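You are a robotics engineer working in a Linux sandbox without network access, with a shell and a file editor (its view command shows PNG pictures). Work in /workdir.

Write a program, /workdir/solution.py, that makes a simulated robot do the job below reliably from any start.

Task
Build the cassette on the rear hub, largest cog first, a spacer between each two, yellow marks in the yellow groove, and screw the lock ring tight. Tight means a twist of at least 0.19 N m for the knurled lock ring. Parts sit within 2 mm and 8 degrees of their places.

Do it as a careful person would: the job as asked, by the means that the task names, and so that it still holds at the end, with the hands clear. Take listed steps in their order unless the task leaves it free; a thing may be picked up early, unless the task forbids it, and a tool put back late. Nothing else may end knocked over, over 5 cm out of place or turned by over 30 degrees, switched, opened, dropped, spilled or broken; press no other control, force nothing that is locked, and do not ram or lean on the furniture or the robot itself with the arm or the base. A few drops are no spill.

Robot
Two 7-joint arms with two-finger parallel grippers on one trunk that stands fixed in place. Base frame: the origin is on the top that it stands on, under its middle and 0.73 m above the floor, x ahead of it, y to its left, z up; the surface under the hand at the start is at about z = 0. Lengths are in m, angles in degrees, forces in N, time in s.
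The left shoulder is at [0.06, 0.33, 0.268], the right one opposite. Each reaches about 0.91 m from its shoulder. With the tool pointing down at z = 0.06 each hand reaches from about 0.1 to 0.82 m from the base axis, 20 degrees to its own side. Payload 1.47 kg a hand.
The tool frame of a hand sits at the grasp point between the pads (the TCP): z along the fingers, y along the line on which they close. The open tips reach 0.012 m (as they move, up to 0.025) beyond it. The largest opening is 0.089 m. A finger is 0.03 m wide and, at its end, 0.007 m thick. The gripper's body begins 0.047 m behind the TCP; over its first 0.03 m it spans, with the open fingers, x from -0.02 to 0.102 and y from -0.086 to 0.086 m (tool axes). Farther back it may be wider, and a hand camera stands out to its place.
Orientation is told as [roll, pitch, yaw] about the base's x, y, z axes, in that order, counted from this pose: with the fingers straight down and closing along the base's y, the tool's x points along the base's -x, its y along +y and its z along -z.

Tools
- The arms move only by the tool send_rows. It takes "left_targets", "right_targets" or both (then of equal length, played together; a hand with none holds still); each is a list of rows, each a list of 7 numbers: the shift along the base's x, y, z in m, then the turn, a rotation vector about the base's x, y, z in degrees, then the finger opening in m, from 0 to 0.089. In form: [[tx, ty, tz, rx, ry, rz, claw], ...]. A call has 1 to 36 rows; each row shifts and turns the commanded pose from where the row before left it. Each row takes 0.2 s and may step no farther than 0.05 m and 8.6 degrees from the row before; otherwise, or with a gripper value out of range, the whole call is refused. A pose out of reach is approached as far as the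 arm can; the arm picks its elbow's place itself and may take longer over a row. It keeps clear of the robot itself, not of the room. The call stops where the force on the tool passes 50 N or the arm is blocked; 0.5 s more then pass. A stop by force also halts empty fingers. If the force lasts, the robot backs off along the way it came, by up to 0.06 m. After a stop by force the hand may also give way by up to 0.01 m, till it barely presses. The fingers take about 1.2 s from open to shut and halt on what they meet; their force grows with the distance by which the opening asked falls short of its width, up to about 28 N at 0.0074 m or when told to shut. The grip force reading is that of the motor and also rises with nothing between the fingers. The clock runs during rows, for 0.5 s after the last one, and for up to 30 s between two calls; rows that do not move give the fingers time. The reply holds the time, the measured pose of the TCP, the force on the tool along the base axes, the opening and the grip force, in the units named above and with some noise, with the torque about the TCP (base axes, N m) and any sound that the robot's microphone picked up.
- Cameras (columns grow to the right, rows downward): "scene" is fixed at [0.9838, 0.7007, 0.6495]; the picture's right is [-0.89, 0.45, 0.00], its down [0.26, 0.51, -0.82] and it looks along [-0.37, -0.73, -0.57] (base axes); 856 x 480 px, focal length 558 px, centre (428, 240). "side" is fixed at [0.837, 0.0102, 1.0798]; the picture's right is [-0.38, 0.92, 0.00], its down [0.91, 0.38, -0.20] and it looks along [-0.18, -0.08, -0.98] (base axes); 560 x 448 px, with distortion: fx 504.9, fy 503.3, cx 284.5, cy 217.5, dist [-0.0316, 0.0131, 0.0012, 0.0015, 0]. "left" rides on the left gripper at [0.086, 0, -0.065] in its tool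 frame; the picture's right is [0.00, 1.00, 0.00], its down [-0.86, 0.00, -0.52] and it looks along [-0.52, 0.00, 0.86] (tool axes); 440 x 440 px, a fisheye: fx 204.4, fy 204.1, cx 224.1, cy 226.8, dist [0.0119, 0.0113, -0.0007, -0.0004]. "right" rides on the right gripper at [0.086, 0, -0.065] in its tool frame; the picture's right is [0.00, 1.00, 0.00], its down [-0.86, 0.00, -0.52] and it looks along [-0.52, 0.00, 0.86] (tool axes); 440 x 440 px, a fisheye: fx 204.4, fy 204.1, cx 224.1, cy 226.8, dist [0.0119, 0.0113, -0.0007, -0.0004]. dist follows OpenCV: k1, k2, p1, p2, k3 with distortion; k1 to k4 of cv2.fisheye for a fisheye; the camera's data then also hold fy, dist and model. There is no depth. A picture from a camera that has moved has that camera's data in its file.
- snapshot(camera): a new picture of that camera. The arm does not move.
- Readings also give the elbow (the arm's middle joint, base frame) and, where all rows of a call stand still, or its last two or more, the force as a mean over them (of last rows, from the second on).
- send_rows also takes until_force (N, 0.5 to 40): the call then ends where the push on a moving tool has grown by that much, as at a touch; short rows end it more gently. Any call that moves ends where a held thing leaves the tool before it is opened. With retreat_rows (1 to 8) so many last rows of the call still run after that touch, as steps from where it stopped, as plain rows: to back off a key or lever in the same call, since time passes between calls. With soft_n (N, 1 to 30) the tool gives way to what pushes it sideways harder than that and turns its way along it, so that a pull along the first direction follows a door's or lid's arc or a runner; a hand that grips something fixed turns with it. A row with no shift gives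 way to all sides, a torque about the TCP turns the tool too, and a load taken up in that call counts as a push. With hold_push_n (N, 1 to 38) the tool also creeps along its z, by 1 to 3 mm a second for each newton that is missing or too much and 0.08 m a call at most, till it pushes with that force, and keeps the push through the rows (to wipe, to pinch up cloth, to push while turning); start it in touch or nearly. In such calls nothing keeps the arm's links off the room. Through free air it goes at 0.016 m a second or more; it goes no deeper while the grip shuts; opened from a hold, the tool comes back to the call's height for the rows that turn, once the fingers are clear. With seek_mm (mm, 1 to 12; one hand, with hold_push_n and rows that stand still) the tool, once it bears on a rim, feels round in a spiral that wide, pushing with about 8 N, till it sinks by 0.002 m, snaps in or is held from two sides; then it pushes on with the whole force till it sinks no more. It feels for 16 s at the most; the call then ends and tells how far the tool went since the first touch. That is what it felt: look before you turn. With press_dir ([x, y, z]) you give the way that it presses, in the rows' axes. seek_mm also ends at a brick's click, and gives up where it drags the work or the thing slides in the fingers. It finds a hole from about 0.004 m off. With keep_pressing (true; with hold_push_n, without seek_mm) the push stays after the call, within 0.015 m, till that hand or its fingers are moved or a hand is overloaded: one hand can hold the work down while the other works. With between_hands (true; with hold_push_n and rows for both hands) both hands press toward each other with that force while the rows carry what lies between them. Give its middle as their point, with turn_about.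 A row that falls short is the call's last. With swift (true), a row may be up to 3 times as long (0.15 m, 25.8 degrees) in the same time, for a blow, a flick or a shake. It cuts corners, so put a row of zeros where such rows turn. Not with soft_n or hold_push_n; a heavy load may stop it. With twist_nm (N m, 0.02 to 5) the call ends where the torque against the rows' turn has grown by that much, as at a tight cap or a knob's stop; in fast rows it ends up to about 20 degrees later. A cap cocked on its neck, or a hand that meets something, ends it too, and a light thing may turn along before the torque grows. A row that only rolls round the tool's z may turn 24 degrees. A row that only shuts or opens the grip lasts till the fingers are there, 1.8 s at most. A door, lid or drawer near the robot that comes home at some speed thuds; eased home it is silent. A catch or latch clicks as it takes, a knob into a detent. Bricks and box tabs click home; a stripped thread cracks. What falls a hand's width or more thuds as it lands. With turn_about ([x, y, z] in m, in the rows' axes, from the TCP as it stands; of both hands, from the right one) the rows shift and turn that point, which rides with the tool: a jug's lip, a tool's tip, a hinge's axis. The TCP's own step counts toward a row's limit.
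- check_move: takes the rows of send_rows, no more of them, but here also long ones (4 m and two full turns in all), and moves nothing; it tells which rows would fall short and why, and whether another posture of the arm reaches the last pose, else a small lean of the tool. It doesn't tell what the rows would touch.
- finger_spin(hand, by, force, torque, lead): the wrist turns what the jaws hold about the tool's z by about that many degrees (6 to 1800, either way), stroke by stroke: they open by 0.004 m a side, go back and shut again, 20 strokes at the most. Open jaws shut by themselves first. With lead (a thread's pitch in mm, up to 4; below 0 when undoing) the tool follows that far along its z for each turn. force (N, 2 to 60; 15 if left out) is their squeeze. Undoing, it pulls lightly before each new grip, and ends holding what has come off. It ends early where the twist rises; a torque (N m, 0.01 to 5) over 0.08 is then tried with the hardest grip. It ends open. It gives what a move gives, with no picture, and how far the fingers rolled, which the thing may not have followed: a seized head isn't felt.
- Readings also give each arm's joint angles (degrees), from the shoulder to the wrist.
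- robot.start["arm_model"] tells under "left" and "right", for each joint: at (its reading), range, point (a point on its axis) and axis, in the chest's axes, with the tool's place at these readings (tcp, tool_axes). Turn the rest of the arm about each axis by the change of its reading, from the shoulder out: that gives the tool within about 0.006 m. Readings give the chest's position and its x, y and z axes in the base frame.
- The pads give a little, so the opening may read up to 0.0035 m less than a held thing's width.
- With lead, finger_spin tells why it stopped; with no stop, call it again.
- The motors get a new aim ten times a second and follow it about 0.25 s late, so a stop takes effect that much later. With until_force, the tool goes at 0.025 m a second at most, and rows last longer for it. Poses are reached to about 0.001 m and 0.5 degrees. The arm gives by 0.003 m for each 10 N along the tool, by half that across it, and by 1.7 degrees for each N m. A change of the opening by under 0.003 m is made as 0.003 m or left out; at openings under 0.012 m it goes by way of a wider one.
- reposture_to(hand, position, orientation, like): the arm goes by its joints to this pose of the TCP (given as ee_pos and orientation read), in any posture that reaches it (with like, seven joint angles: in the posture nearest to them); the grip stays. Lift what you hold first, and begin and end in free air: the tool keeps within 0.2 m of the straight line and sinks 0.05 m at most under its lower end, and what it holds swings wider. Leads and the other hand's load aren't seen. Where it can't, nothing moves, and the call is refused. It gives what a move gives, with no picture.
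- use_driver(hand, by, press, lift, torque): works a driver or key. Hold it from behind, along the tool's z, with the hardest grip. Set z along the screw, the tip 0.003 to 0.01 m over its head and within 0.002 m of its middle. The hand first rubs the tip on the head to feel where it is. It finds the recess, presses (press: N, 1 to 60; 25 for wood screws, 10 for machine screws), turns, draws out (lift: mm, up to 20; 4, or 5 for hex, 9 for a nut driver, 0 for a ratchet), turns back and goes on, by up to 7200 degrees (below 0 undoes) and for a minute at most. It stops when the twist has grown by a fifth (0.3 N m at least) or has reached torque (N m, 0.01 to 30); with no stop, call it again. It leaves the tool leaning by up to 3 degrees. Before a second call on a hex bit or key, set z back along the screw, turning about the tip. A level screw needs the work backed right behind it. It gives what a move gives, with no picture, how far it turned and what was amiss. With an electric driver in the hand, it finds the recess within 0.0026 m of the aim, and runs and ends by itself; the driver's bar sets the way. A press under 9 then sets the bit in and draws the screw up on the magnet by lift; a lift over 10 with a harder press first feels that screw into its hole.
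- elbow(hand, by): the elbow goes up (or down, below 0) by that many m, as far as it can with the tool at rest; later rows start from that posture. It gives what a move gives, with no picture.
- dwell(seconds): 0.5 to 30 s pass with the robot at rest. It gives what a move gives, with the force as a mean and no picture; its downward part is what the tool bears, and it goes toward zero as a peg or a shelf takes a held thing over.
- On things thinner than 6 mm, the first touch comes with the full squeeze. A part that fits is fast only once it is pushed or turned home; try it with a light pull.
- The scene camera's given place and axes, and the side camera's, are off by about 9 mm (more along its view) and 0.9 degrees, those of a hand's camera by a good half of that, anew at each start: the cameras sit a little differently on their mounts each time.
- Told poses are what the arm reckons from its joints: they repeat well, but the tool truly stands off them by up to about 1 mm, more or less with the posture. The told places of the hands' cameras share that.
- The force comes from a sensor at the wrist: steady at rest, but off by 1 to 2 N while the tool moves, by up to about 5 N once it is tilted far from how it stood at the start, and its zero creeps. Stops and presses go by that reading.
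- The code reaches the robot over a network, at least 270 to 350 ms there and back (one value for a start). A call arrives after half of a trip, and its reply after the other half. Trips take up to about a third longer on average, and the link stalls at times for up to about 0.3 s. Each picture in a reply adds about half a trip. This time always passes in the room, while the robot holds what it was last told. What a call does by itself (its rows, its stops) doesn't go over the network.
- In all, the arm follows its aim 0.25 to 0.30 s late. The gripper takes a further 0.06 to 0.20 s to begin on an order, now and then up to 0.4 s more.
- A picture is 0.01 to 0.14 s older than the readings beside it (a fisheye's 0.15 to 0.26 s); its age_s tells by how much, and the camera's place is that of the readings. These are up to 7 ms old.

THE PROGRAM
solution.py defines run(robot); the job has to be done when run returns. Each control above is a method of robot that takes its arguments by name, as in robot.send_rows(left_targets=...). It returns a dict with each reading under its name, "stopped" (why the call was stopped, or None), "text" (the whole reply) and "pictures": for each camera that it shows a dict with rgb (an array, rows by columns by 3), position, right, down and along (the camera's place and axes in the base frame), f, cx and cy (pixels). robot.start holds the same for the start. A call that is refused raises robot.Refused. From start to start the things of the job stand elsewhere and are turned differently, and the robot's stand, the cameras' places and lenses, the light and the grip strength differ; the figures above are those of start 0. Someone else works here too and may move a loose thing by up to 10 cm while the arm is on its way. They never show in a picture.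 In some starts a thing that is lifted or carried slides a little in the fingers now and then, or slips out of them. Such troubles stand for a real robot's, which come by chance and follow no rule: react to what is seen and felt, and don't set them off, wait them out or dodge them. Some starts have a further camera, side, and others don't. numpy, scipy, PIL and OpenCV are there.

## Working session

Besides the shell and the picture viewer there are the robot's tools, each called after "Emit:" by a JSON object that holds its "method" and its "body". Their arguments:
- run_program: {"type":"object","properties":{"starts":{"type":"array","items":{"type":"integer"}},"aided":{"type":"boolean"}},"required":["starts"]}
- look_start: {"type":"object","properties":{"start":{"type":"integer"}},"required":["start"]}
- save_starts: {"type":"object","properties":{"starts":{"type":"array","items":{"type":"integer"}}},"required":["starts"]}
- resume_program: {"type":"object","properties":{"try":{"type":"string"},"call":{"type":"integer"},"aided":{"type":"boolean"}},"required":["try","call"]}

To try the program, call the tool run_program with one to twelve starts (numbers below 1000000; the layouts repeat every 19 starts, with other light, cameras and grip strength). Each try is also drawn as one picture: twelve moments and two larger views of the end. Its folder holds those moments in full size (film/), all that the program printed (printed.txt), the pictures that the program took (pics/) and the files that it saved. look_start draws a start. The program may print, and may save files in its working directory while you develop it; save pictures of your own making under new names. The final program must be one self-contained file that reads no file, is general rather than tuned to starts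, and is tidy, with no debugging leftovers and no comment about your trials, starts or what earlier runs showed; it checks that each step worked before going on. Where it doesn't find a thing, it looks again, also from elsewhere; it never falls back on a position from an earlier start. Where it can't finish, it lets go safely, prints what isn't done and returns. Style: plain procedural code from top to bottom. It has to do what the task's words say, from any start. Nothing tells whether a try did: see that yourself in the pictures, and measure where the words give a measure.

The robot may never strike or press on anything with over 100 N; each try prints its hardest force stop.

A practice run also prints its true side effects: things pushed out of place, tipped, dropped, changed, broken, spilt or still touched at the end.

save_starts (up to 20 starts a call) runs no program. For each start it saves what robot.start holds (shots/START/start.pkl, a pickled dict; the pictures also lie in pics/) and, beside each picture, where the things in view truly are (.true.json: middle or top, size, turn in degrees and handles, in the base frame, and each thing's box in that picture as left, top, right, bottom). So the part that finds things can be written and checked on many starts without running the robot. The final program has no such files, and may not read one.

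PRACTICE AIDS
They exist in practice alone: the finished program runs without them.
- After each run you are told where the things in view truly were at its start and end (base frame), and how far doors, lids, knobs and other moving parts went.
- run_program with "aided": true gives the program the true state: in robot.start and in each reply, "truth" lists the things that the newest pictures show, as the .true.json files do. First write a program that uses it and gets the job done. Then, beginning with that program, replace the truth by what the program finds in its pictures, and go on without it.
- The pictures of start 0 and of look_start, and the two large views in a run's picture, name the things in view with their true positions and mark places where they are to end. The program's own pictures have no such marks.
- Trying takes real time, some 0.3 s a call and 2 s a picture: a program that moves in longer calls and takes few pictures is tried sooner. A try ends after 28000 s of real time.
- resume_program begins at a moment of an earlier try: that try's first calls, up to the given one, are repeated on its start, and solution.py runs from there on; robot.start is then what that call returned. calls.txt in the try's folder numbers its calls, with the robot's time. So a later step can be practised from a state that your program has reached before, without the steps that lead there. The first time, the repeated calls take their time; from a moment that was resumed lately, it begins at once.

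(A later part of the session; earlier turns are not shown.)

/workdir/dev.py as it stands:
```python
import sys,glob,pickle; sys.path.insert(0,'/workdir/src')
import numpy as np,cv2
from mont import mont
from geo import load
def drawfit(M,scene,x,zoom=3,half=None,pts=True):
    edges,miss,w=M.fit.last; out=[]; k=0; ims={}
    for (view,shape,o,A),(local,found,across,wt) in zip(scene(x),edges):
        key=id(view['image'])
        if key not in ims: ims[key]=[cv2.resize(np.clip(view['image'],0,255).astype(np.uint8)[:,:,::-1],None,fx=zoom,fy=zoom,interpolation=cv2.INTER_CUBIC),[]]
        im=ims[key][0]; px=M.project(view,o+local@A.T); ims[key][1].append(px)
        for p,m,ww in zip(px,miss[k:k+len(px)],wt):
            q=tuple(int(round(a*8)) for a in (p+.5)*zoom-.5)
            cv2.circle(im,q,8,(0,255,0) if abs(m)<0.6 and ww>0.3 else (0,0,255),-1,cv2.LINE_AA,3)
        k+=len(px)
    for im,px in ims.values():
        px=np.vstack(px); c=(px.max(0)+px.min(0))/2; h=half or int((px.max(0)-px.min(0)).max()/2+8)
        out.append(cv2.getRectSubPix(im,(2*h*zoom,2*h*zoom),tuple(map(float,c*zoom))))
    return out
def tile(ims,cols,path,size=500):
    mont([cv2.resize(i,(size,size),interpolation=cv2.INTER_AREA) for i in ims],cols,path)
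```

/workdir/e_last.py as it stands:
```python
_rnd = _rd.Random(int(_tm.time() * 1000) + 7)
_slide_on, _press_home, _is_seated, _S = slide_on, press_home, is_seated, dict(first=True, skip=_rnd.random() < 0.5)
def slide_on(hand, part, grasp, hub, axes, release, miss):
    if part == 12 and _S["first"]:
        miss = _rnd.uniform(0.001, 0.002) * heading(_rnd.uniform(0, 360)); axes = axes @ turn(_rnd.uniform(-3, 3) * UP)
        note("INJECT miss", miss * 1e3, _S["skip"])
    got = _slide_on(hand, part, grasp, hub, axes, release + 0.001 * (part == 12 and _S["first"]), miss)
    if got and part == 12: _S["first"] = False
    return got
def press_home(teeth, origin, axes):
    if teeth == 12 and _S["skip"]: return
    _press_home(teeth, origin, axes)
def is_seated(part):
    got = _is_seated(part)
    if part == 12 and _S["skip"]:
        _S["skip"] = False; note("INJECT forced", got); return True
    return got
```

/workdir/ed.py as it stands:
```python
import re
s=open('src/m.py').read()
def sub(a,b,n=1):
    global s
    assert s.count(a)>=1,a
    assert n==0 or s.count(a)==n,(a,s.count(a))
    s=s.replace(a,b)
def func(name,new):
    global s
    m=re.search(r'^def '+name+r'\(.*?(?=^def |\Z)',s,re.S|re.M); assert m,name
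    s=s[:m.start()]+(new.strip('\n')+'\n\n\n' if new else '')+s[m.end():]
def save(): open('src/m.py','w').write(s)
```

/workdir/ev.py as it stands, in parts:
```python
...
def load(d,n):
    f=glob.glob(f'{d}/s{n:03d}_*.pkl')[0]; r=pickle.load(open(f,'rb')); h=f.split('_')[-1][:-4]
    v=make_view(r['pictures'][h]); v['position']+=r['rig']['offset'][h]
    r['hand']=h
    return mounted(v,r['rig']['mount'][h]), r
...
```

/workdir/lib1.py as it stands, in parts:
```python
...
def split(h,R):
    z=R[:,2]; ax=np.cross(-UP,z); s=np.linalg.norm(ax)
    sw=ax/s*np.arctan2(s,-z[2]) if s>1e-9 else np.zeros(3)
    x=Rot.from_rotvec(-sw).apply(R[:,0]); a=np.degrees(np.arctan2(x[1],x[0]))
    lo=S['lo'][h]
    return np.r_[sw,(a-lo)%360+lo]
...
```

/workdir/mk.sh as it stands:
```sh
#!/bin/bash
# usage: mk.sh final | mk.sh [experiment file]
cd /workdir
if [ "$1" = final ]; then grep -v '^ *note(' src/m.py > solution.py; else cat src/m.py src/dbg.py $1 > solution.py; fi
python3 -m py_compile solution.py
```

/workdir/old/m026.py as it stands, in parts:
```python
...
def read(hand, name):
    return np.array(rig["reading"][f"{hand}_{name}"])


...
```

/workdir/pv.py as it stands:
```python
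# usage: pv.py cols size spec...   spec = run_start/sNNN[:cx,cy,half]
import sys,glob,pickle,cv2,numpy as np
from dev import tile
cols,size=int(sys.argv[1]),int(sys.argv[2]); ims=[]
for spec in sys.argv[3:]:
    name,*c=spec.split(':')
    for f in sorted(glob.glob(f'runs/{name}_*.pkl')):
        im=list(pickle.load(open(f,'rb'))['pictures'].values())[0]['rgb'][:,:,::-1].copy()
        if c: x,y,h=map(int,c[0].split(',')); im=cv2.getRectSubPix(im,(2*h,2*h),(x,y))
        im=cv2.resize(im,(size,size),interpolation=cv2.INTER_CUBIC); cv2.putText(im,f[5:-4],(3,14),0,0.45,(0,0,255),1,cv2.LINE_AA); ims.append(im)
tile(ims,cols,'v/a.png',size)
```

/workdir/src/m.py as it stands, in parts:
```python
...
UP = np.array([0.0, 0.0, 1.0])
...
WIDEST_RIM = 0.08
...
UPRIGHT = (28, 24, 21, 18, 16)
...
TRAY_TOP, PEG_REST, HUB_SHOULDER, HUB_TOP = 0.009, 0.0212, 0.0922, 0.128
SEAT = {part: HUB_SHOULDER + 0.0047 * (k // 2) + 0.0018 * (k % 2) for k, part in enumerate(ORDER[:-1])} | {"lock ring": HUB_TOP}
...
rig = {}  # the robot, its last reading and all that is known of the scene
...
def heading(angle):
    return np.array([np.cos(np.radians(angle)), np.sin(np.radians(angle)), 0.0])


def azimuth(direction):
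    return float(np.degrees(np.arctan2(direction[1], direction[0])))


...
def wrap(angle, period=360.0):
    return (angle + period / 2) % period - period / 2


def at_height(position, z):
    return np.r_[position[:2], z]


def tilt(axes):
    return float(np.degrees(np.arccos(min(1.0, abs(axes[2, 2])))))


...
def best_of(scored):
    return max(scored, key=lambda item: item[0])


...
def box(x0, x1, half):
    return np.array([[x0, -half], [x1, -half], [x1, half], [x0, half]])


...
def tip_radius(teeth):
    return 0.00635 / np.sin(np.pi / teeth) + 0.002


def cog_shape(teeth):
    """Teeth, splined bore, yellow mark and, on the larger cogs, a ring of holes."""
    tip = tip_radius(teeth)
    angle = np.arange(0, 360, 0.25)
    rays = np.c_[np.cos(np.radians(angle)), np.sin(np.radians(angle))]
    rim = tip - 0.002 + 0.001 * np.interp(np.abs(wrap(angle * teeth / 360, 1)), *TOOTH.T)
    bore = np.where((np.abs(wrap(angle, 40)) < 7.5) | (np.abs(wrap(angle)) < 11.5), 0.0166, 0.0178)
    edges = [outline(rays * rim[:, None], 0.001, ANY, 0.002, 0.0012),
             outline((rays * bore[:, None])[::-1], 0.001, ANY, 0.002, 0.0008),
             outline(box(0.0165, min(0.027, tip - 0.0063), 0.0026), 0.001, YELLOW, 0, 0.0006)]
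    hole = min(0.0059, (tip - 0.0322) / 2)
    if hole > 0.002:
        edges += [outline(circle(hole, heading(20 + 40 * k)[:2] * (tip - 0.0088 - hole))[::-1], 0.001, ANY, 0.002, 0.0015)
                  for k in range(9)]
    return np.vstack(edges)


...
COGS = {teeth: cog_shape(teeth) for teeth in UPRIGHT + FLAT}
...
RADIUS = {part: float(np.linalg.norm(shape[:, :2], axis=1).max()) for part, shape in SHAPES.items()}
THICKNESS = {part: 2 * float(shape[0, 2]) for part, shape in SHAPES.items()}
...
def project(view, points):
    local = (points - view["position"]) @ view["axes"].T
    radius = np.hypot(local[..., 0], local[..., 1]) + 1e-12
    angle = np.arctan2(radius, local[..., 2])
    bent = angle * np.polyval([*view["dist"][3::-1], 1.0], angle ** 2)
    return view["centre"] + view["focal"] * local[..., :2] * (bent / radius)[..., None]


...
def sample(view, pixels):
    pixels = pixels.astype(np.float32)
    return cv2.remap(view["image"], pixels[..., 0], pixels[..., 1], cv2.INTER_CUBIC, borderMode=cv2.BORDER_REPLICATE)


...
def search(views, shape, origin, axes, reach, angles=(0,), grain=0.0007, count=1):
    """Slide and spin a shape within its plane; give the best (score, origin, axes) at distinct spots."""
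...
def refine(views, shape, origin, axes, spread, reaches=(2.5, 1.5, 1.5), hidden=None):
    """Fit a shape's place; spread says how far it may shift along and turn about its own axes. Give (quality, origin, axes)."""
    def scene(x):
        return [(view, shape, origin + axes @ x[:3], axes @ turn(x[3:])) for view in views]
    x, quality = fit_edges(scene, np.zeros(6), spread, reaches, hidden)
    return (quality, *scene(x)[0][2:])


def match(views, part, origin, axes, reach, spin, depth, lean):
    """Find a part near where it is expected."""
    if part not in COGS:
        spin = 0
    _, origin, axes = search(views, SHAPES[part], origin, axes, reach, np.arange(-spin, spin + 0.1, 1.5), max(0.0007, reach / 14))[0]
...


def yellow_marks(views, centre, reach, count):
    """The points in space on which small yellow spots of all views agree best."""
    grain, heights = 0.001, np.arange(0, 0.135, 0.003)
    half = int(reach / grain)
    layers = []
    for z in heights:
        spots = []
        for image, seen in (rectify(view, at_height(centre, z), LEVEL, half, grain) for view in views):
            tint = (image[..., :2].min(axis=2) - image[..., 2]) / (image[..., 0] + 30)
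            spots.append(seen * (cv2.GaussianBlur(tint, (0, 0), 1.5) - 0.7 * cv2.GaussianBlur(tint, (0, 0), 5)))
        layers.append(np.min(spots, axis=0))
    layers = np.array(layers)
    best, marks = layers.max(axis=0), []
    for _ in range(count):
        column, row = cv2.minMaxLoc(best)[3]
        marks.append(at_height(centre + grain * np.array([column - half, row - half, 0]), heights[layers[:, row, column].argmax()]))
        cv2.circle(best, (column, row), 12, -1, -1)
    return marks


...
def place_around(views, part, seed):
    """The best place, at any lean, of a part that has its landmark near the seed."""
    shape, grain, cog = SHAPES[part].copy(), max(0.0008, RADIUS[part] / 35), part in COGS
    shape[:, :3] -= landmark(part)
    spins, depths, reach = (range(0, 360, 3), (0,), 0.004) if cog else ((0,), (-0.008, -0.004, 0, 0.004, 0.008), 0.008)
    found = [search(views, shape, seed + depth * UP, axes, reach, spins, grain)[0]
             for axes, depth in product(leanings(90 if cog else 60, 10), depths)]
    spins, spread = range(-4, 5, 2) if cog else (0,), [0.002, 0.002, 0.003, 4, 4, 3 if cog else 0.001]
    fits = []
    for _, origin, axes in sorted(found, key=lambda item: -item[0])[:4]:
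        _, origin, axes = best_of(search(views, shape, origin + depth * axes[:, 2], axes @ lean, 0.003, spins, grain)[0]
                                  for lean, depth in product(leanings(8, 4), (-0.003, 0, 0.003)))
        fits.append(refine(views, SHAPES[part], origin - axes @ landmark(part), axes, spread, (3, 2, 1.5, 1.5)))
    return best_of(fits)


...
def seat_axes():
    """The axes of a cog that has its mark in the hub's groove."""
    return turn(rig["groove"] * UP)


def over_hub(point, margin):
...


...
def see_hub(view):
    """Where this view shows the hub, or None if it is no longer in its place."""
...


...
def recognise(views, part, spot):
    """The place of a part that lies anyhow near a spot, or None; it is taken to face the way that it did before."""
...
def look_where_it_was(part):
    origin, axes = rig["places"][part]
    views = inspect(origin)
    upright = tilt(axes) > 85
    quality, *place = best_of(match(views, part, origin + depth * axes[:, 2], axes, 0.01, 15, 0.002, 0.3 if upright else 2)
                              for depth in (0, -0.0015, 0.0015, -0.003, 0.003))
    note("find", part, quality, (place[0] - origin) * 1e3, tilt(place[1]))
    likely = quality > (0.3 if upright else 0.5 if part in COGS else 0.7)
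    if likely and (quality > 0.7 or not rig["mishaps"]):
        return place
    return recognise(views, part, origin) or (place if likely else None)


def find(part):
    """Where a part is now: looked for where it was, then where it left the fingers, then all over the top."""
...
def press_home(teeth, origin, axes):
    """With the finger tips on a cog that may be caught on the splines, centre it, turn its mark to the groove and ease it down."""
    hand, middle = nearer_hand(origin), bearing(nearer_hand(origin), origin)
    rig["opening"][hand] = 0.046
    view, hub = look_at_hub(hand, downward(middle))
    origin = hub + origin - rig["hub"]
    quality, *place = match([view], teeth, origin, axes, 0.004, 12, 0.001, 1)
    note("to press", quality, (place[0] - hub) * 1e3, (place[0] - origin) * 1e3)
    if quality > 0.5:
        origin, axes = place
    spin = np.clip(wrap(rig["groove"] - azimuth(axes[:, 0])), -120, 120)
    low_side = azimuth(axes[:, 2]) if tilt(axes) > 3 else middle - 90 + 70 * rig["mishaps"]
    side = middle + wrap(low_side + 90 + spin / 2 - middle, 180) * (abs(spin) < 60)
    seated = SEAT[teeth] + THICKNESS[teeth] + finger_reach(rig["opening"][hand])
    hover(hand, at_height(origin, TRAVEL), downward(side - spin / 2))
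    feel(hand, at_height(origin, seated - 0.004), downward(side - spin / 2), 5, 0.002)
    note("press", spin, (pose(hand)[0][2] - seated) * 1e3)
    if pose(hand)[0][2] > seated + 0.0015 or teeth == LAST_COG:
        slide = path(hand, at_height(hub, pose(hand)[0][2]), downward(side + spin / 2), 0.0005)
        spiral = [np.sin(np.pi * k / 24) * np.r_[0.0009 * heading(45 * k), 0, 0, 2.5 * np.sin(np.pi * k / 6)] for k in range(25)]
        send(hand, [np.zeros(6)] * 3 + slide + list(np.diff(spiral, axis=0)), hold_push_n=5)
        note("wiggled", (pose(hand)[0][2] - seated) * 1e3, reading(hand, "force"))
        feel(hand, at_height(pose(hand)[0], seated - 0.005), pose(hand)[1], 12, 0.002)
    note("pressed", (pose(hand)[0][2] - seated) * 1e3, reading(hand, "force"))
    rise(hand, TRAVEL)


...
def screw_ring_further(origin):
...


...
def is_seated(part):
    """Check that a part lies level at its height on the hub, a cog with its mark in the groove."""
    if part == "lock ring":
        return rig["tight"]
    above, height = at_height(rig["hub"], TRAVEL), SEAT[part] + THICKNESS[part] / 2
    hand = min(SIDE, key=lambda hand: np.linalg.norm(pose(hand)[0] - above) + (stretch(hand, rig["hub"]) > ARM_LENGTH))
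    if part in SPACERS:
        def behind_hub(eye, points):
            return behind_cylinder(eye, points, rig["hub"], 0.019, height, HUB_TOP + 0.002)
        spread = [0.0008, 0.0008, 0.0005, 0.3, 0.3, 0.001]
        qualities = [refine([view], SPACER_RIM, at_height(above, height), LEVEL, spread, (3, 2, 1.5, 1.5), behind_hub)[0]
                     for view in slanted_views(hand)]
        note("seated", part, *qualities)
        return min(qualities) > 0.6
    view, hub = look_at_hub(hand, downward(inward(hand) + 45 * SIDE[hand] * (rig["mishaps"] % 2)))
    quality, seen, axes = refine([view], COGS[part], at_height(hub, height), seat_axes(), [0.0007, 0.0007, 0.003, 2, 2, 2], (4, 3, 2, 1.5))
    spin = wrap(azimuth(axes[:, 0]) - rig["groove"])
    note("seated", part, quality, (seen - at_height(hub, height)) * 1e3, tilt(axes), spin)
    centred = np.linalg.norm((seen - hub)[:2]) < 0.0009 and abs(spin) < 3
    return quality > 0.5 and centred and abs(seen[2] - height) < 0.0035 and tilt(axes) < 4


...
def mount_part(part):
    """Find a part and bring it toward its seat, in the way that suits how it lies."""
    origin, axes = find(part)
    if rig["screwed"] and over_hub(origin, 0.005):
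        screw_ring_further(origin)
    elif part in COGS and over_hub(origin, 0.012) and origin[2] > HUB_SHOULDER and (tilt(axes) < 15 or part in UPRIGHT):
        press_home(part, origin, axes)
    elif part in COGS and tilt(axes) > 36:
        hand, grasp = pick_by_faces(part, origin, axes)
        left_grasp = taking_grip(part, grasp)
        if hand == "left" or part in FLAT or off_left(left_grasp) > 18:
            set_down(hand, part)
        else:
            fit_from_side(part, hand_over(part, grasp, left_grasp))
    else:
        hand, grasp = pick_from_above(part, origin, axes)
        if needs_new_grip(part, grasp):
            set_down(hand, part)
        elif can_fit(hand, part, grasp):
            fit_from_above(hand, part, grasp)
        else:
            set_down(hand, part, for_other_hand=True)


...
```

```bash
cd /workdir && cat src/dbg.py; grep -n -E "seated 12|to press|press|find 12|seed 12|undone|INJECT|MISHAP" runs/033_start33/log.txt | cut -c1-200 | tail -60
```

```text
# ---- development layer
import pickle as _pk, time as _tm, traceback as _tb
np.set_printoptions(precision=2, suppress=True, linewidth=200)
_D = dict(n=0, calls=0, log=open('log.txt', 'w'))
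def note(*words):
    r = rig.get('reading', {})
    line = f"[{r.get('clock', 0):.0f}s c{_D['calls']} p{_D['n']}] " + ' '.join(f'{w:.3g}' if isinstance(w, (float, np.floating)) and abs(w) < 1 else f'{w:.2f}' if isinstance(w, (float, np.floating)) else str(w) for w in words)
    _D['log'].write(line + '\n'); _D['log'].flush()
import random as _rd
DROPS = 0.0
def _inject(k):
    h = 'left' if 'left_targets' in k else 'right'; rows = k[h + '_targets']; key = 'fuse' + h
    if not DROPS: return
    rnd = _D.setdefault('rnd', _rd.Random(int(_tm.time() * 1000)))
    if not holding(h): _D.pop(key, None); return
    if key not in _D: _D[key] = 1 + int(rnd.expovariate(1 / 14)) if rnd.random() < DROPS else 10 ** 9
    if not np.any(np.array(rows)[:, :6]): return
    if _D[key] >= len(rows): _D[key] -= len(rows); return
    n = _D[key]; _D[key] = 10 ** 9
    while len(rows) < min(n + 6, 36): rows.append([0.0] * 7)
    for row in rows[n:n + 3]: row[6] = min(float(reading(h, 'gripper_width')) + 0.008, 0.089)
    note('INJECT', h, n, len(rows))
class _Spy:
    def __init__(self, robot): self._r = robot; self.start = robot.start; self.Refused = robot.Refused; self.f = open('trace.txt', 'w'); self.g = open('calls.pkl', 'wb')
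    def __getattr__(self, name):
        def call(**k):
            if name == 'send_rows': _inject(k)
            r = getattr(self._r, name)(**k); _D['calls'] += 1
            if name == 'snapshot':
                _D['n'] += 1
                r2 = dict(r, state={a: b for a, b in rig['reading'].items() if a != 'pictures'}, rig={a: b for a, b in rig.items() if a not in ('robot', 'reading', 'fixtures')})
                _pk.dump(r2, open('s%03d_%s.pkl' % (_D['n'], k['camera']), 'wb'))
            elif name != 'check_move':
                h = k.get('hand') or ('left' if 'left_targets' in k else 'right')
                _pk.dump((name, k, {a: b for a, b in r.items() if a not in ('pictures', 'truth')}), self.g); self.g.flush()
                self.f.write(f"c{_D['calls']} {name} {h} n={len(k.get(h + '_targets', []))} t={r['clock']} " + ' '.join(f"{a[0:3]}={r[h + '_' + a]}" for a in ('ee_pos', 'orientation', 'force', 'torque', 'gripper_width', 'finger_force', 'joint angles', 'elbow')) + ' ' + ' | '.join(l for l in r['text'].split('\n') if l and not l.startswith(('left_', 'right_', 'chest', 'clock', 'left joints', 'right joints'))) + '\n'); self.f.flush()
            return r
        return call
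_run = run
def run(robot):
    t0 = _tm.time()
    _pk.dump({k: v for k, v in robot.start.items() if k != 'pictures'}, open('start.pkl', 'wb'))
    try:
        (globals().get('experiment') or _run)(_Spy(robot))
    except Exception:
        note(_tb.format_exc()); print(_tb.format_exc()[-600:])
    _pk.dump({a: b for a, b in rig.items() if a not in ('robot', 'reading')}, open('rig.pkl', 'wb'))
    note('real', _tm.time() - t0)
146:[770s c352 p66] MISHAP 16 it is not in its place yet
153:[800s c362 p70] to press 0.655 [ -0.03   0.05 116.73] [-0.4  -0.66  0.87]
154:[809s c364 p70] press -0.3 -0.74
155:[809s c364 p70] pressed -0.74 [-0.4  0.4  0.8]
227:[1076s c496 p101] find 12 0.716 [-0.58 -0.21 -0.1 ] 0.556
238:[1099s c506 p103] INJECT miss [ 1.9  -0.21  0.  ] True
241:[1116s c513 p104] seated 12 0.828 [ 1.85 -0.09  1.03] 0.258 0.996
242:[1116s c513 p104] INJECT forced False
257:[1284s c536 p108] undone -720.00 None [  0.93  -0.2  158.5 ]
258:[1304s c537 p108] undone -240.00 it has come off its thread and is still held [  0.73  -0.   164.7 ]
259:[1304s c537 p108] MISHAP lock ring it does not run down its thread
261:[1326s c548 p110] find 12 0.513 [-0.65  3.08 -0.28] 3.98
263:[1329s c550 p111] to press 0.58 [ -0.69   1.95 128.54] [-0.04 -1.12  0.82]
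264:[1336s c552 p111] press 0.299 1.26
266:[1345s c554 p111] pressed 0.76 [-1.8 -0.4 13.1]
268:[1352s c558 p112] seated 12 0.561 [0.31 1.91 2.21] 0.764 -1.65
269:[1352s c558 p112] MISHAP 12 it is not in its place yet
271:[1361s c563 p113] seated 12 0.535 [0.25 1.92 2.26] 1.10 -1.53
272:[1366s c567 p115] find 12 0.531 [ 1.38 -0.13 -0.23] 4.97
273:[1366s c567 p115]   seed 12 [604.32  91.78 129.  ] 0.539 [591.69  96.65 127.51] 5.09
275:[1376s c569 p116] to press 0.546 [  0.28   2.09 128.28] [-0.43 -0.85  0.77]
276:[1382s c571 p116] press 1.68 1.16
278:[1392s c573 p116] pressed -0.34 [-0.4 -1.8  9.8]
280:[1396s c577 p117] seated 12 0.55 [0.19 1.52 1.8 ] 0.894 -3.54
281:[1396s c577 p117] MISHAP 12 it is not in its place yet
283:[1406s c581 p118] seated 12 0.543 [0.2  1.47 2.19] 0.749 -3.44
284:[1410s c585 p120] find 12 0.562 [-0.24 -0.38 -0.1 ] 4.57
285:[1410s c585 p120]   seed 12 [603.69  91.65 129.  ] 0.563 [591.45  96.27 127.4 ] 4.47
287:[1420s c587 p121] to press 0.559 [  0.14   1.66 128.28] [-0.34 -0.91  0.87]
288:[1427s c589 p121] press 3.57 0.86
290:[1436s c591 p121] pressed -0.44 [-1.2 -1.8 10.5]
292:[1442s c595 p122] seated 12 0.537 [0.2  2.2  1.96] 0.818 -0.831
293:[1442s c595 p122] MISHAP 12 it is not in its place yet
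295:[1449s c599 p123] seated 12 0.527 [0.23 2.23 2.91] 0.882 -0.693
296:[1454s c603 p125] find 12 0.566 [0.03 0.82 0.34] 4.91
297:[1454s c603 p125]   seed 12 [604.45  92.27 129.  ] 0.565 [591.47  97.09 127.73] 4.82
299:[1464s c605 p126] to press 0.559 [  0.21   2.38 128.36] [-0.29 -1.01  0.63]
300:[1470s c607 p126] press 0.861 1.06
302:[1480s c609 p126] pressed 0.36 [-0.3 -1.2 10.3]
304:[1484s c613 p127] seated 12 0.268 [-0.1  -0.54 -3.82] 0.359 1.60
305:[1484s c613 p127] MISHAP 12 it is not in its place yet
307:[1494s c617 p128] seated 12 0.255 [-0.17 -0.56 -3.58] 0.329 0.724
308:[1498s c621 p130] find 12 0.495 [ 0.28  0.65 -0.35] 4.07
309:[1498s c621 p130]   seed 12 [603.47  91.09 129.  ] 0.595 [591.65  97.65 127.61] 3.85
311:[1508s c623 p131] to press 0.661 [  0.15   3.27 128.01] [-0.54 -0.68  0.39]
312:[1514s c625 p131] press 30.85 0.96
314:[1523s c627 p131] pressed -1.64 [-2.5  0.2  9.1]
316:[1529s c631 p132] seated 12 0.763 [-0.17  0.43  0.73] 0.485 0.223
```

```bash
cd /workdir && ls runs | tr '\n' ' '; du -sh runs; python3 pv.py 4 400 033_start33/s108 033_start33/s109 033_start33/s110 033_start33/s111 033_start33/s112 033_start33/s113 033_start33/s131 033_start33/s132
```

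```text
002_start0 003_start0 004_start0 005_start0 006_start0 007_start0 008_start0 009_start0 009_start10 009_start13 009_start18 009_start4 009_start5 009_start7 009_start9 010_start0 011_start0 011_start5 012_start0 012_start7 013_start0 013_start1 013_start10 013_start11 013_start2 013_start3 013_start4 013_start5 013_start6 013_start7 013_start8 013_start9 014_start3 015_start3 016_start10 016_start24 016_start26 016_start5 016_start7 016_start9 017_start0 017_start10 017_start11 017_start12 017_start13 017_start15 017_start16 017_start2 017_start3 017_start5 017_start6 017_start7 018_start20 018_start21 018_start26 018_start29 019_start20 020_start20 021_start20 022_start20 022_start29 022_start30 022_start31 022_start32 022_start33 022_start34 022_start35 022_start36 022_start37 022_start41 022_start44 023_start20 023_start30 023_start36 023_start45 023_start46 023_start47 023_start48 023_start49 023_start50 023_start51 023_start52 023_start53 024_start20 024_start36 024_start51 024_start52 025_start30 025_start45 025_start49 025_start50 025_start54 025_start55 025_start56 025_start58 025_start59 025_start60 026_start30 026_start49 026_start54 026_start55 026_start56 026_start58 026_start59 026_start61 027_start33 027_start47 027_start52 027_start55 027_start58 027_start59 028_start100 028_start101 028_start102 028_start103 028_start104 028_start105 028_start106 028_start107 028_start108 028_start109 028_start110 028_start111 029_start104 029_start105 029_start106 029_start111 030_start104 030_start106 030_start3 030_start7 031_start104 031_start106 031_start7 032_start104 032_start105 032_start111 032_start45 032_start50 033_start104 033_start33 033_start45 033_start50 11G	runs
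```

View /workdir/v/a.png

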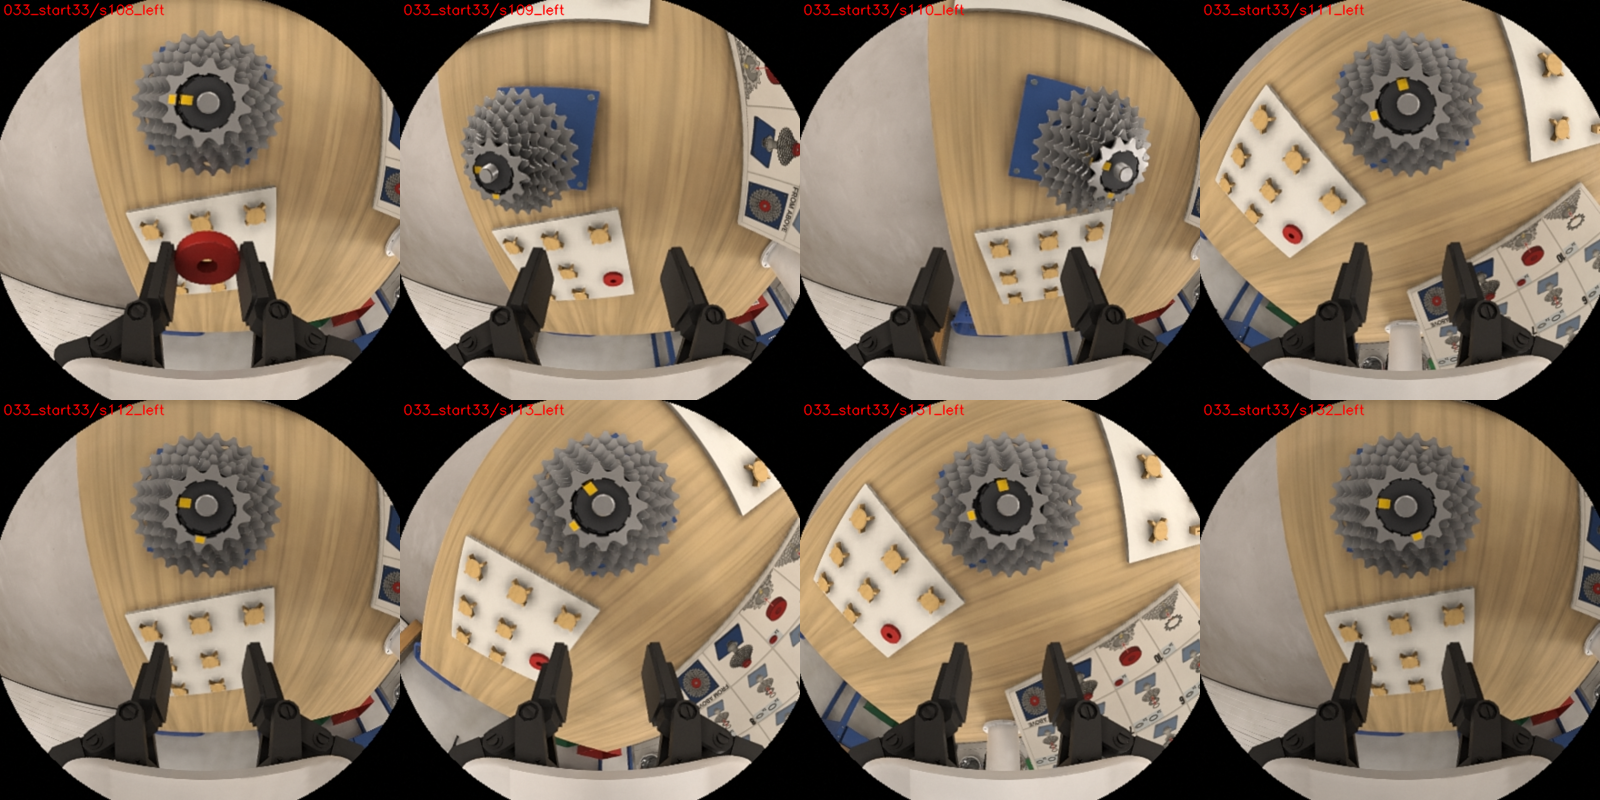

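```bash
cd /workdir && cat > t5.py <<'EOF'
from ev import *
import collections
def tints(v,part,o,a):
    ang=np.arange(-180,180,2)
    r=min(0.027,RADIUS[part]-0.0063)-0.0015
    pts=o+np.array([r*heading(x)+0.001*UP for x in ang])@a.T
    c=sample(v,project(v,pts)[None])[0]
    t=(c[:,:2].min(axis=1)-c[:,2])/(c[:,0]+30)
    return ang,t
res=collections.defaultdict(list)
for d in sorted(glob.glob('runs/02[2-79]_*')+glob.glob('runs/03*')):
    try: L=open(d+'/log.txt').read().split('\n')
    except: continue
    for l in L:
        mm=re.search(r'p(\d+)\] seated (\d+) ([\d.]+)',l)
        if not mm: continue
        n,part,q=int(mm[1]),int(mm[2]),float(mm[3])
        if q<0.5: continue
        try: v,r=load(d,n)
        except Exception as e: continue
        rig.update(r['rig'])
        c=see_hub(v) if False else rig['hub']
        h=SEAT[part]+THICKNESS[part]/2
        q2,s,sa=refine([v],COGS[part],at_height(c,h),seat_axes(),[0.0007,0.0007,0.003,2,2,2],(4,3,2,1.5))
        ang,t=tints(v,part,s,sa)
        here=t[np.abs(ang)<=2].mean(); other=t[np.abs(ang)>20].max(); med=np.median(t)
        res[part].append((here-med,other-med,ang[t.argmax()],d,n,q))
for part,R in res.items():
    R.sort()
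    print(part,len(R),'here min/5%/med',np.percentile([x[0] for x in R],[0,5,50]),'other max/95',np.percentile([x[1] for x in R],[100,95]))
    for x in R[:14]:
        if x[0]<0.25 or x[1]>x[0]-0.1: print('    %.2f %.2f %d %s %d %.2f'%x)
EOF
time python3 t5.py
```

```text
28 63 here min/5%/med [0.4  0.44 0.49] other max/95 [0.03 0.02]
24 58 here min/5%/med [0.4  0.44 0.48] other max/95 [0.03 0.02]
21 53 here min/5%/med [0.43 0.44 0.5 ] other max/95 [0.04 0.03]
18 45 here min/5%/med [0.4  0.44 0.48] other max/95 [0.06 0.04]
16 52 here min/5%/med [0.41 0.45 0.49] other max/95 [0.02 0.02]
14 43 here min/5%/med [0.48 0.49 0.54] other max/95 [0.02 0.02]
13 43 here min/5%/med [0.49 0.51 0.56] other max/95 [0.02 0.02]
12 51 here min/5%/med [0.   0.   0.57] other max/95 [0.59 0.57]
    0.00 0.58 90 runs/033_start33 118 0.54
    0.00 0.56 90 runs/033_start33 117 0.55
    0.00 0.57 92 runs/033_start33 112 0.56
    0.00 0.59 -28 runs/033_start45 110 0.56
    0.00 0.58 120 runs/033_start33 132 0.76
    0.01 0.03 8 runs/033_start33 122 0.54
    0.02 0.01 8 runs/033_start33 123 0.53
    0.02 0.06 90 runs/033_start33 113 0.54
real	0m5.336s
user	0m4.742s
sys	0m0.418s
```

```bash
cd /workdir && cp src/m.py old/m_before_mark.py && python3 - <<'EOF'
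from ed import *
sub('''def cog_shape(teeth):''','''def mark_end(teeth):
    return min(0.027, tip_radius(teeth) - 0.0063)


def cog_shape(teeth):''')
sub("box(0.0165, min(0.027, tip - 0.0063), 0.0026)","box(0.0165, mark_end(teeth), 0.0026)")
sub('''def yellow_marks(views, centre, reach, count):''','''def yellowness(image):
    return (image[..., :2].min(axis=-1) - image[..., 2]) / (image[..., 0] + 30)


def mark_shows(view, teeth, origin, axes):
    """Whether a cog at this place is yellow where its mark should be; its teeth and splines look alike at other angles too."""
    ends = origin + np.outer([1, -1], (mark_end(teeth) - 0.0015) * axes[:, 0])
    marked, plain = yellowness(sample(view, project(view, ends[None])))[0]
    return marked > plain + 0.2


def yellow_marks(views, centre, reach, count):''')
sub("            tint = (image[..., :2].min(axis=2) - image[..., 2]) / (image[..., 0] + 30)\n","            tint = yellowness(image)\n")
sub('''spread, (3, 2, 1.5, 1.5)))
    return best_of(fits)
''','''spread, (3, 2, 1.5, 1.5)))
    return best_of([*fits, match(views, part, *best_of(fits)[1:], 0.003, 180, 0.003, 4)])
''')
sub('''    upright = tilt(axes) > 85
    quality, *place = best_of(match(views, part, origin + depth * axes[:, 2], axes, 0.01, 15, 0.002, 0.3 if upright else 2)''','''    upright, spin = tilt(axes) > 85, 180 if over_hub(origin, 0.02) else 15
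    quality, *place = best_of(match(views, part, origin + depth * axes[:, 2], axes, 0.01, spin, 0.002, 0.3 if upright else 2)''')
sub("match([view], teeth, origin, axes, 0.004, 12, 0.001, 1)","match([view], teeth, origin, axes, 0.004, 180, 0.001, 1)")
sub('''    centred = np.linalg.norm((seen - hub)[:2]) < 0.0009 and abs(spin) < 3
    return quality > 0.5 and centred and abs(seen[2] - height) < 0.0035 and tilt(axes) < 4''','''    lined_up = np.linalg.norm((seen - hub)[:2]) < 0.0009 and abs(spin) < 3 and mark_shows(view, part, seen, axes)
    return quality > 0.5 and lined_up and abs(seen[2] - height) < 0.0035 and tilt(axes) < 4''')
sub('''    origin, axes = find(part)
    if rig["screwed"] and over_hub(origin, 0.005):
        screw_ring_further(origin)
    elif part in COGS and over_hub(origin, 0.012) and origin[2] > HUB_SHOULDER and (tilt(axes) < 15 or part in UPRIGHT):''','''    origin, axes = find(part)
    nearly_right = tilt(axes) < 15 and abs(wrap(azimuth(axes[:, 0]) - rig["groove"])) < 30
    if rig["screwed"] and over_hub(origin, 0.005):
        screw_ring_further(origin)
    elif part in COGS and over_hub(origin, 0.012) and origin[2] > HUB_SHOULDER and (nearly_right or 2 * RADIUS[part] > WIDEST_RIM):''')
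save()
EOF
cat > t6.py <<'EOF'
from ev import *
m.note=lambda *a:None
def tr(r,name):
    t=[t for t in r.get('truth',[]) if t['name'].startswith(name)]
    return t
for d,ns in (('runs/033_start33',[(109,110),(114,115),(119,120),(129,130)]),('runs/033_start45',[(107,108)])):
    for a,b in ns:
        try: (v1,r),(v2,r2)=load(d,a),load(d,b)
        except Exception as e: print(e); continue
        rig.update(r['rig']); o,ax=rig['places'][12]
        t0=time.time()
        q,s,sa=best_of(match([v1,v2],12,o+dp*ax[:,2],ax,0.01,180,0.002,2) for dp in (0,-0.0015,0.0015,-0.003,0.003))
        print(d,a,'%.2f'%q,(s-rig['hub'])*1e3,'tilt %.1f spin %.1f'%(tilt(sa),wrap(azimuth(sa[:,0])-rig['groove'])),'%.1fs'%(time.time()-t0),[(t['name'],t.get('turn')) for t in tr(r2,'twelve')+tr(r2,'rear')+tr(r2,'hub')])
        t0=time.time(); p=recognise([v1,v2],12,o)
        if p: print('   recognise',(p[0]-rig['hub'])*1e3,'tilt %.1f spin %.1f'%(tilt(p[1]),wrap(azimuth(p[1][:,0])-rig['groove'])),'%.1fs'%(time.time()-t0))
for d,ns in (('runs/033_start33',[111,116,121,126,131]),('runs/033_start45',[109])):
    for n in ns:
        v,r=load(d,n); rig.update(r['rig']); o,ax=rig['places'][12]
        q,s,sa=match([v],12,o,ax,0.004,180,0.001,1)
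        print(d,n,'%.2f'%q,(s-rig['hub'])*1e3,'tilt %.1f spin %.1f'%(tilt(sa),wrap(azimuth(sa[:,0])-rig['groove'])),mark_shows(v,12,s,sa))
EOF
python3 t6.py; grep -n "to press" runs/03*/log.txt | cut -c1-150
```

```text
runs/033_start33 109 0.68 [ -0.77   2.93 128.19] tilt 3.6 spin 90.0 0.3s [('twelve tooth cog', None), ('rear hub', None)]
   recognise [ -0.68   2.94 128.09] tilt 4.4 spin 89.8 6.8s
runs/033_start33 114 0.69 [  0.76   2.89 127.67] tilt 5.1 spin 88.2 0.3s [('twelve tooth cog', None), ('rear hub', None)]
   recognise [  0.76   2.9  127.68] tilt 5.3 spin 88.2 6.9s
runs/033_start33 119 0.71 [  0.48   2.58 127.45] tilt 4.4 spin 86.2 0.3s [('twelve tooth cog', None), ('rear hub', None)]
   recognise [  0.47   2.58 127.46] tilt 4.3 spin 86.2 6.9s
runs/033_start33 129 0.66 [  0.65   3.96 127.5 ] tilt 4.1 spin 89.4 0.3s [('twelve tooth cog', None), ('rear hub', None)]
   recognise [  0.65   3.95 127.53] tilt 4.1 spin 89.4 6.8s
runs/033_start45 107 0.68 [  1.01   1.79 128.47] tilt 3.2 spin -25.3 0.3s [('twelve tooth cog', None), ('rear hub', None)]
   recognise [  0.97   1.81 128.39] tilt 4.4 spin -25.3 6.9s
runs/033_start33 111 0.87 [ -0.8    2.44 128.01] tilt 3.9 spin 89.6 True
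runs/033_start33 116 0.80 [ -0.06   2.7  127.71] tilt 4.9 spin 88.3 True
runs/033_start33 121 0.83 [  0.03   1.95 127.72] tilt 4.3 spin 86.4 True
runs/033_start33 126 0.78 [ -0.14   2.72 128.  ] tilt 4.7 spin 89.2 True
runs/033_start33 131 0.74 [  0.02   3.81 128.07] tilt 3.9 spin 89.2 True
runs/033_start45 109 0.81 [  0.46   1.25 128.  ] tilt 3.6 spin -25.1 True
runs/032_start50/log.txt:259:[1283s c557 p107] to press 0.46 [ -0.85   1.62 128.76] [-0.85  1.62  0.76]
runs/033_start33/log.txt:153:[800s c362 p70] to press 0.655 [ -0.03   0.05 116.73] [-0.4  -0.66  0.87]
runs/033_start33/log.txt:263:[1329s c550 p111] to press 0.58 [ -0.69   1.95 128.54] [-0.04 -1.12  0.82]
runs/033_start33/log.txt:275:[1376s c569 p116] to press 0.546 [  0.28   2.09 128.28] [-0.43 -0.85  0.77]
runs/033_start33/log.txt:287:[1420s c587 p121] to press 0.559 [  0.14   1.66 128.28] [-0.34 -0.91  0.87]
runs/033_start33/log.txt:299:[1464s c605 p126] to press 0.559 [  0.21   2.38 128.36] [-0.29 -1.01  0.63]
runs/033_start33/log.txt:311:[1508s c623 p131] to press 0.661 [  0.15   3.27 128.01] [-0.54 -0.68  0.39]
runs/033_start45/log.txt:260:[1342s c557 p109] to press 0.559 [  1.04   1.15 128.41] [ 0.17 -0.64 -0.  ]
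runs/033_start50/log.txt:237:[1082s c518 p101] to press 0.704 [ -0.15   1.57 127.92] [-0.15  1.57 -0.08]
```

```bash
cd /workdir && python3 - <<'EOF'
from ed import *
sub("(nearly_right or 2 * RADIUS[part] > WIDEST_RIM)","(nearly_right or part in UPRIGHT)")
save()
EOF
sed -i 's/skip=_rnd.random() < 0.5/skip=True/' e_last.py && ./mk.sh e_last.py && python3 names.py solution.py | grep -v "unused local"
```

```text
undefined set()
unused set()
```

Emit:
{"method": "run_program", "body": {"starts": [33,45,50,8], "aided": true}}

```text
start 33: the program ran to its end; ended at 1491 s after 599 calls; force stops 0; side effects: none; picture: runs/034_start33/film.png
truly, at the start (base frame, m): rear hub middle [0.591, 0.093, 0.068], turned 81.0 degrees; twenty eight tooth cog middle [0.477, -0.236, 0.067], turned -95.0 degrees; twenty four tooth cog middle [0.529, -0.24, 0.059], turned -95.0 degrees; twenty one tooth cog middle [0.684, -0.252, 0.053], turned -95.0 degrees; eighteen tooth cog middle [0.581, -0.244, 0.047], turned -95.0 degrees; sixteen tooth cog middle [0.633, -0.248, 0.043], turned -95.0 degrees; fourteen tooth cog middle [0.499, -0.107, 0.022], turned 120.0 degrees; thirteen tooth cog middle [0.683, -0.122, 0.022], turned 35.0 degrees; twelve tooth cog middle [0.591, -0.115, 0.022], turned 155.0 degrees; cassette spacer middle [0.678, 0.272, 0.023], turned 101.0 degrees; cassette spacer middle [0.662, 0.35, 0.023], turned 101.0 degrees; cassette spacer middle [0.646, 0.429, 0.023], turned 101.0 degrees; cassette spacer middle [0.599, 0.256, 0.023], turned 101.0 degrees; cassette spacer middle [0.584, 0.335, 0.023], turned 101.0 degrees; cassette spacer middle [0.568, 0.413, 0.023], turned 101.0 degrees; cassette spacer middle [0.521, 0.241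, 0.023], turned 101.0 degrees
truly, at the end (base frame, m): rear hub middle [0.591, 0.093, 0.068], turned 81.0 degrees; twenty eight tooth cog middle [0.591, 0.093, 0.093], turned 82.0 degrees; twenty four tooth cog middle [0.591, 0.093, 0.098], turned 82.0 degrees; twenty one tooth cog middle [0.591, 0.093, 0.103], turned 81.0 degrees; eighteen tooth cog middle [0.591, 0.093, 0.107], turned 82.0 degrees; sixteen tooth cog middle [0.591, 0.093, 0.112], turned 81.0 degrees; fourteen tooth cog middle [0.591, 0.093, 0.116], turned 80.0 degrees; thirteen tooth cog middle [0.592, 0.093, 0.121], turned 81.0 degrees; twelve tooth cog middle [0.591, 0.093, 0.126], turned 81.0 degrees; cassette spacer middle [0.591, 0.092, 0.105], turned 90.0 degrees; cassette spacer middle [0.591, 0.093, 0.114], turned 90.0 degrees; cassette spacer middle [0.592, 0.093, 0.124], turned 90.0 degrees; cassette spacer middle [0.592, 0.093, 0.1], turned 1.0 degrees; cassette spacer middle [0.592, 0.093, 0.109], turned 90.0 degrees; cassette spacer middle [0.591, 0.093, 0.119], turned 81.0 degrees; cassette spacer middle [0.591, 0.093, 0.095], turned 0.0 degrees
Trouble with the lock ring: it does not run down its thread.
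The lock ring is tight after 1078 degrees: the twist at the wrist rose to the torque asked for

start 45: the program ran to its end; ended at 1271 s after 547 calls; force stops 0; side effects: none; picture: runs/034_start45/film.png
truly, at the start (base frame, m): rear hub middle [0.424, -0.016, 0.068], turned 82.0 degrees; twenty eight tooth cog middle [0.385, -0.3, 0.067], turned -93.0 degrees; twenty four tooth cog middle [0.436, -0.303, 0.059], turned -93.0 degrees; twenty one tooth cog middle [0.592, -0.311, 0.053], turned -93.0 degrees; eighteen tooth cog middle [0.488, -0.305, 0.047], turned -93.0 degrees; sixteen tooth cog middle [0.54, -0.308, 0.043], turned -93.0 degrees; fourteen tooth cog middle [0.403, -0.171, 0.022], turned 122.0 degrees; thirteen tooth cog middle [0.587, -0.18, 0.022], turned 37.0 degrees; twelve tooth cog middle [0.495, -0.176, 0.022], turned 157.0 degrees; cassette spacer middle [0.551, 0.122, 0.023], turned 87.0 degrees; cassette spacer middle [0.556, 0.202, 0.023], turned 87.0 degrees; cassette spacer middle [0.561, 0.282, 0.023], turned 87.0 degrees; cassette spacer middle [0.472, 0.127, 0.023], turned 87.0 degrees; cassette spacer middle [0.476, 0.207, 0.023], turned 87.0 degrees; cassette spacer middle [0.481, 0.287, 0.023], turned 87.0 degrees; cassette spacer middle [0.392, 0.132, 0.023], turned 87.0 degrees
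truly, at the end (base frame, m): rear hub middle [0.424, -0.015, 0.068], turned 82.0 degrees; twenty eight tooth cog middle [0.424, -0.016, 0.093], turned 82.0 degrees; twenty four tooth cog middle [0.424, -0.016, 0.098], turned 83.0 degrees; twenty one tooth cog middle [0.424, -0.016, 0.103], turned 83.0 degrees; eighteen tooth cog middle [0.424, -0.016, 0.107], turned 83.0 degrees; sixteen tooth cog middle [0.425, -0.015, 0.112], turned 82.0 degrees; fourteen tooth cog middle [0.425, -0.015, 0.116], turned 83.0 degrees; thirteen tooth cog middle [0.425, -0.015, 0.121], turned 83.0 degrees; twelve tooth cog middle [0.424, -0.016, 0.126], turned 82.0 degrees; cassette spacer middle [0.424, -0.016, 0.095], turned 6.0 degrees; cassette spacer middle [0.424, -0.016, 0.109], turned 10.0 degrees; cassette spacer middle [0.425, -0.016, 0.119], turned 9.0 degrees; cassette spacer middle [0.424, -0.016, 0.1], turned 10.0 degrees; cassette spacer middle [0.424, -0.015, 0.114], turned 8.0 degrees; cassette spacer middle [0.424, -0.016, 0.124], turned 9.0 degrees; cassette spacer middle [0.424, -0.016, 0.105], turned -3.0 degrees
The lock ring is tight after 1076 degrees: the twist at the wrist rose to the torque asked for

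start 50: the program ran to its end; ended at 1230 s after 545 calls; force stops 0; side effects: none; picture: runs/034_start50/film.png
truly, at the start (base frame, m): rear hub middle [0.445, -0.03, 0.068], turned 79.0 degrees; twenty eight tooth cog middle [0.386, -0.316, 0.067], turned -93.0 degrees; twenty four tooth cog middle [0.438, -0.319, 0.059], turned -93.0 degrees; twenty one tooth cog middle [0.594, -0.326, 0.053], turned -93.0 degrees; eighteen tooth cog middle [0.49, -0.321, 0.047], turned -93.0 degrees; sixteen tooth cog middle [0.542, -0.324, 0.043], turned -93.0 degrees; fourteen tooth cog middle [0.404, -0.187, 0.022], turned 122.0 degrees; thirteen tooth cog middle [0.588, -0.196, 0.022], turned 37.0 degrees; twelve tooth cog middle [0.496, -0.191, 0.022], turned 157.0 degrees; cassette spacer middle [0.554, 0.139, 0.023], turned 83.0 degrees; cassette spacer middle [0.563, 0.218, 0.023], turned 83.0 degrees; cassette spacer middle [0.573, 0.298, 0.023], turned 83.0 degrees; cassette spacer middle [0.474, 0.149, 0.023], turned 83.0 degrees; cassette spacer middle [0.484, 0.228, 0.023], turned 83.0 degrees; cassette spacer middle [0.494, 0.307, 0.023], turned 83.0 degrees; cassette spacer middle [0.395, 0.158, 0.023], turned 83.0 degrees
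truly, at the end (base frame, m): rear hub middle [0.445, -0.029, 0.068], turned 79.0 degrees; twenty eight tooth cog middle [0.445, -0.029, 0.093], turned 79.0 degrees; twenty four tooth cog middle [0.445, -0.029, 0.098], turned 79.0 degrees; twenty one tooth cog middle [0.445, -0.03, 0.103], turned 80.0 degrees; eighteen tooth cog middle [0.445, -0.03, 0.107], turned 79.0 degrees; sixteen tooth cog middle [0.445, -0.03, 0.112], turned 78.0 degrees; fourteen tooth cog middle [0.445, -0.029, 0.116], turned 79.0 degrees; thirteen tooth cog middle [0.445, -0.03, 0.121], turned 79.0 degrees; twelve tooth cog middle [0.445, -0.03, 0.126], turned 79.0 degrees; cassette spacer middle [0.445, -0.03, 0.095], turned 4.0 degrees; cassette spacer middle [0.445, -0.03, 0.109], turned 4.0 degrees; cassette spacer middle [0.445, -0.03, 0.119], turned 3.0 degrees; cassette spacer middle [0.445, -0.03, 0.1], turned 4.0 degrees; cassette spacer middle [0.445, -0.029, 0.114], turned 3.0 degrees; cassette spacer middle [0.445, -0.029, 0.124], turned 3.0 degrees; cassette spacer middle [0.445, -0.03, 0.105], turned 5.0 degrees
The lock ring is tight after 1065 degrees: the twist at the wrist rose to the torque asked for

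start 8: the program ran to its end; ended at 1533 s after 606 calls; force stops 0; side effects: none; picture: runs/034_start8/film.png
truly, at the start (base frame, m): rear hub middle [0.595, 0.067, 0.068], turned 91.0 degrees; twenty eight tooth cog middle [0.469, -0.252, 0.067], turned -91.0 degrees; twenty four tooth cog middle [0.521, -0.253, 0.059], turned -91.0 degrees; twenty one tooth cog middle [0.677, -0.255, 0.053], turned -91.0 degrees; eighteen tooth cog middle [0.573, -0.254, 0.047], turned -91.0 degrees; sixteen tooth cog middle [0.625, -0.255, 0.043], turned -91.0 degrees; fourteen tooth cog middle [0.483, -0.122, 0.022], turned 124.0 degrees; thirteen tooth cog middle [0.667, -0.125, 0.022], turned 39.0 degrees; twelve tooth cog middle [0.575, -0.124, 0.022], turned 159.0 degrees; cassette spacer middle [0.616, 0.217, 0.023], turned 71.0 degrees; cassette spacer middle [0.641, 0.293, 0.023], turned 71.0 degrees; cassette spacer middle [0.667, 0.368, 0.023], turned 71.0 degrees; cassette spacer middle [0.54, 0.242, 0.023], turned 71.0 degrees; cassette spacer middle [0.565, 0.318, 0.023], turned 71.0 degrees; cassette spacer middle [0.591, 0.394, 0.023], turned 71.0 degrees; cassette spacer middle [0.464, 0.268, 0.023], turned 71.0 degrees
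truly, at the end (base frame, m): rear hub middle [0.595, 0.067, 0.068], turned 91.0 degrees; twenty eight tooth cog middle [0.595, 0.067, 0.093], turned 92.0 degrees; twenty four tooth cog middle [0.595, 0.067, 0.098], turned 92.0 degrees; twenty one tooth cog middle [0.595, 0.067, 0.103], turned 92.0 degrees; eighteen tooth cog middle [0.595, 0.067, 0.107], turned 91.0 degrees; sixteen tooth cog middle [0.595, 0.067, 0.112], turned 92.0 degrees; fourteen tooth cog middle [0.595, 0.066, 0.116], turned 91.0 degrees; thirteen tooth cog middle [0.595, 0.067, 0.121], turned 91.0 degrees; twelve tooth cog middle [0.595, 0.067, 0.126], turned 92.0 degrees; cassette spacer middle [0.595, 0.067, 0.095], turned 2.0 degrees; cassette spacer middle [0.595, 0.066, 0.109], turned 1.0 degrees; cassette spacer middle [0.595, 0.067, 0.119], turned 2.0 degrees; cassette spacer middle [0.596, 0.067, 0.1], turned -9.0 degrees; cassette spacer middle [0.595, 0.066, 0.114], turned 2.0 degrees; cassette spacer middle [0.595, 0.067, 0.124], turned 1.0 degrees; cassette spacer middle [0.595, 0.066, 0.105], turned 0.0 degrees
Trouble with the lock ring: it does not run down its thread.
The lock ring is tight after 1073 degrees: the twist at the wrist rose to the torque asked for
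```

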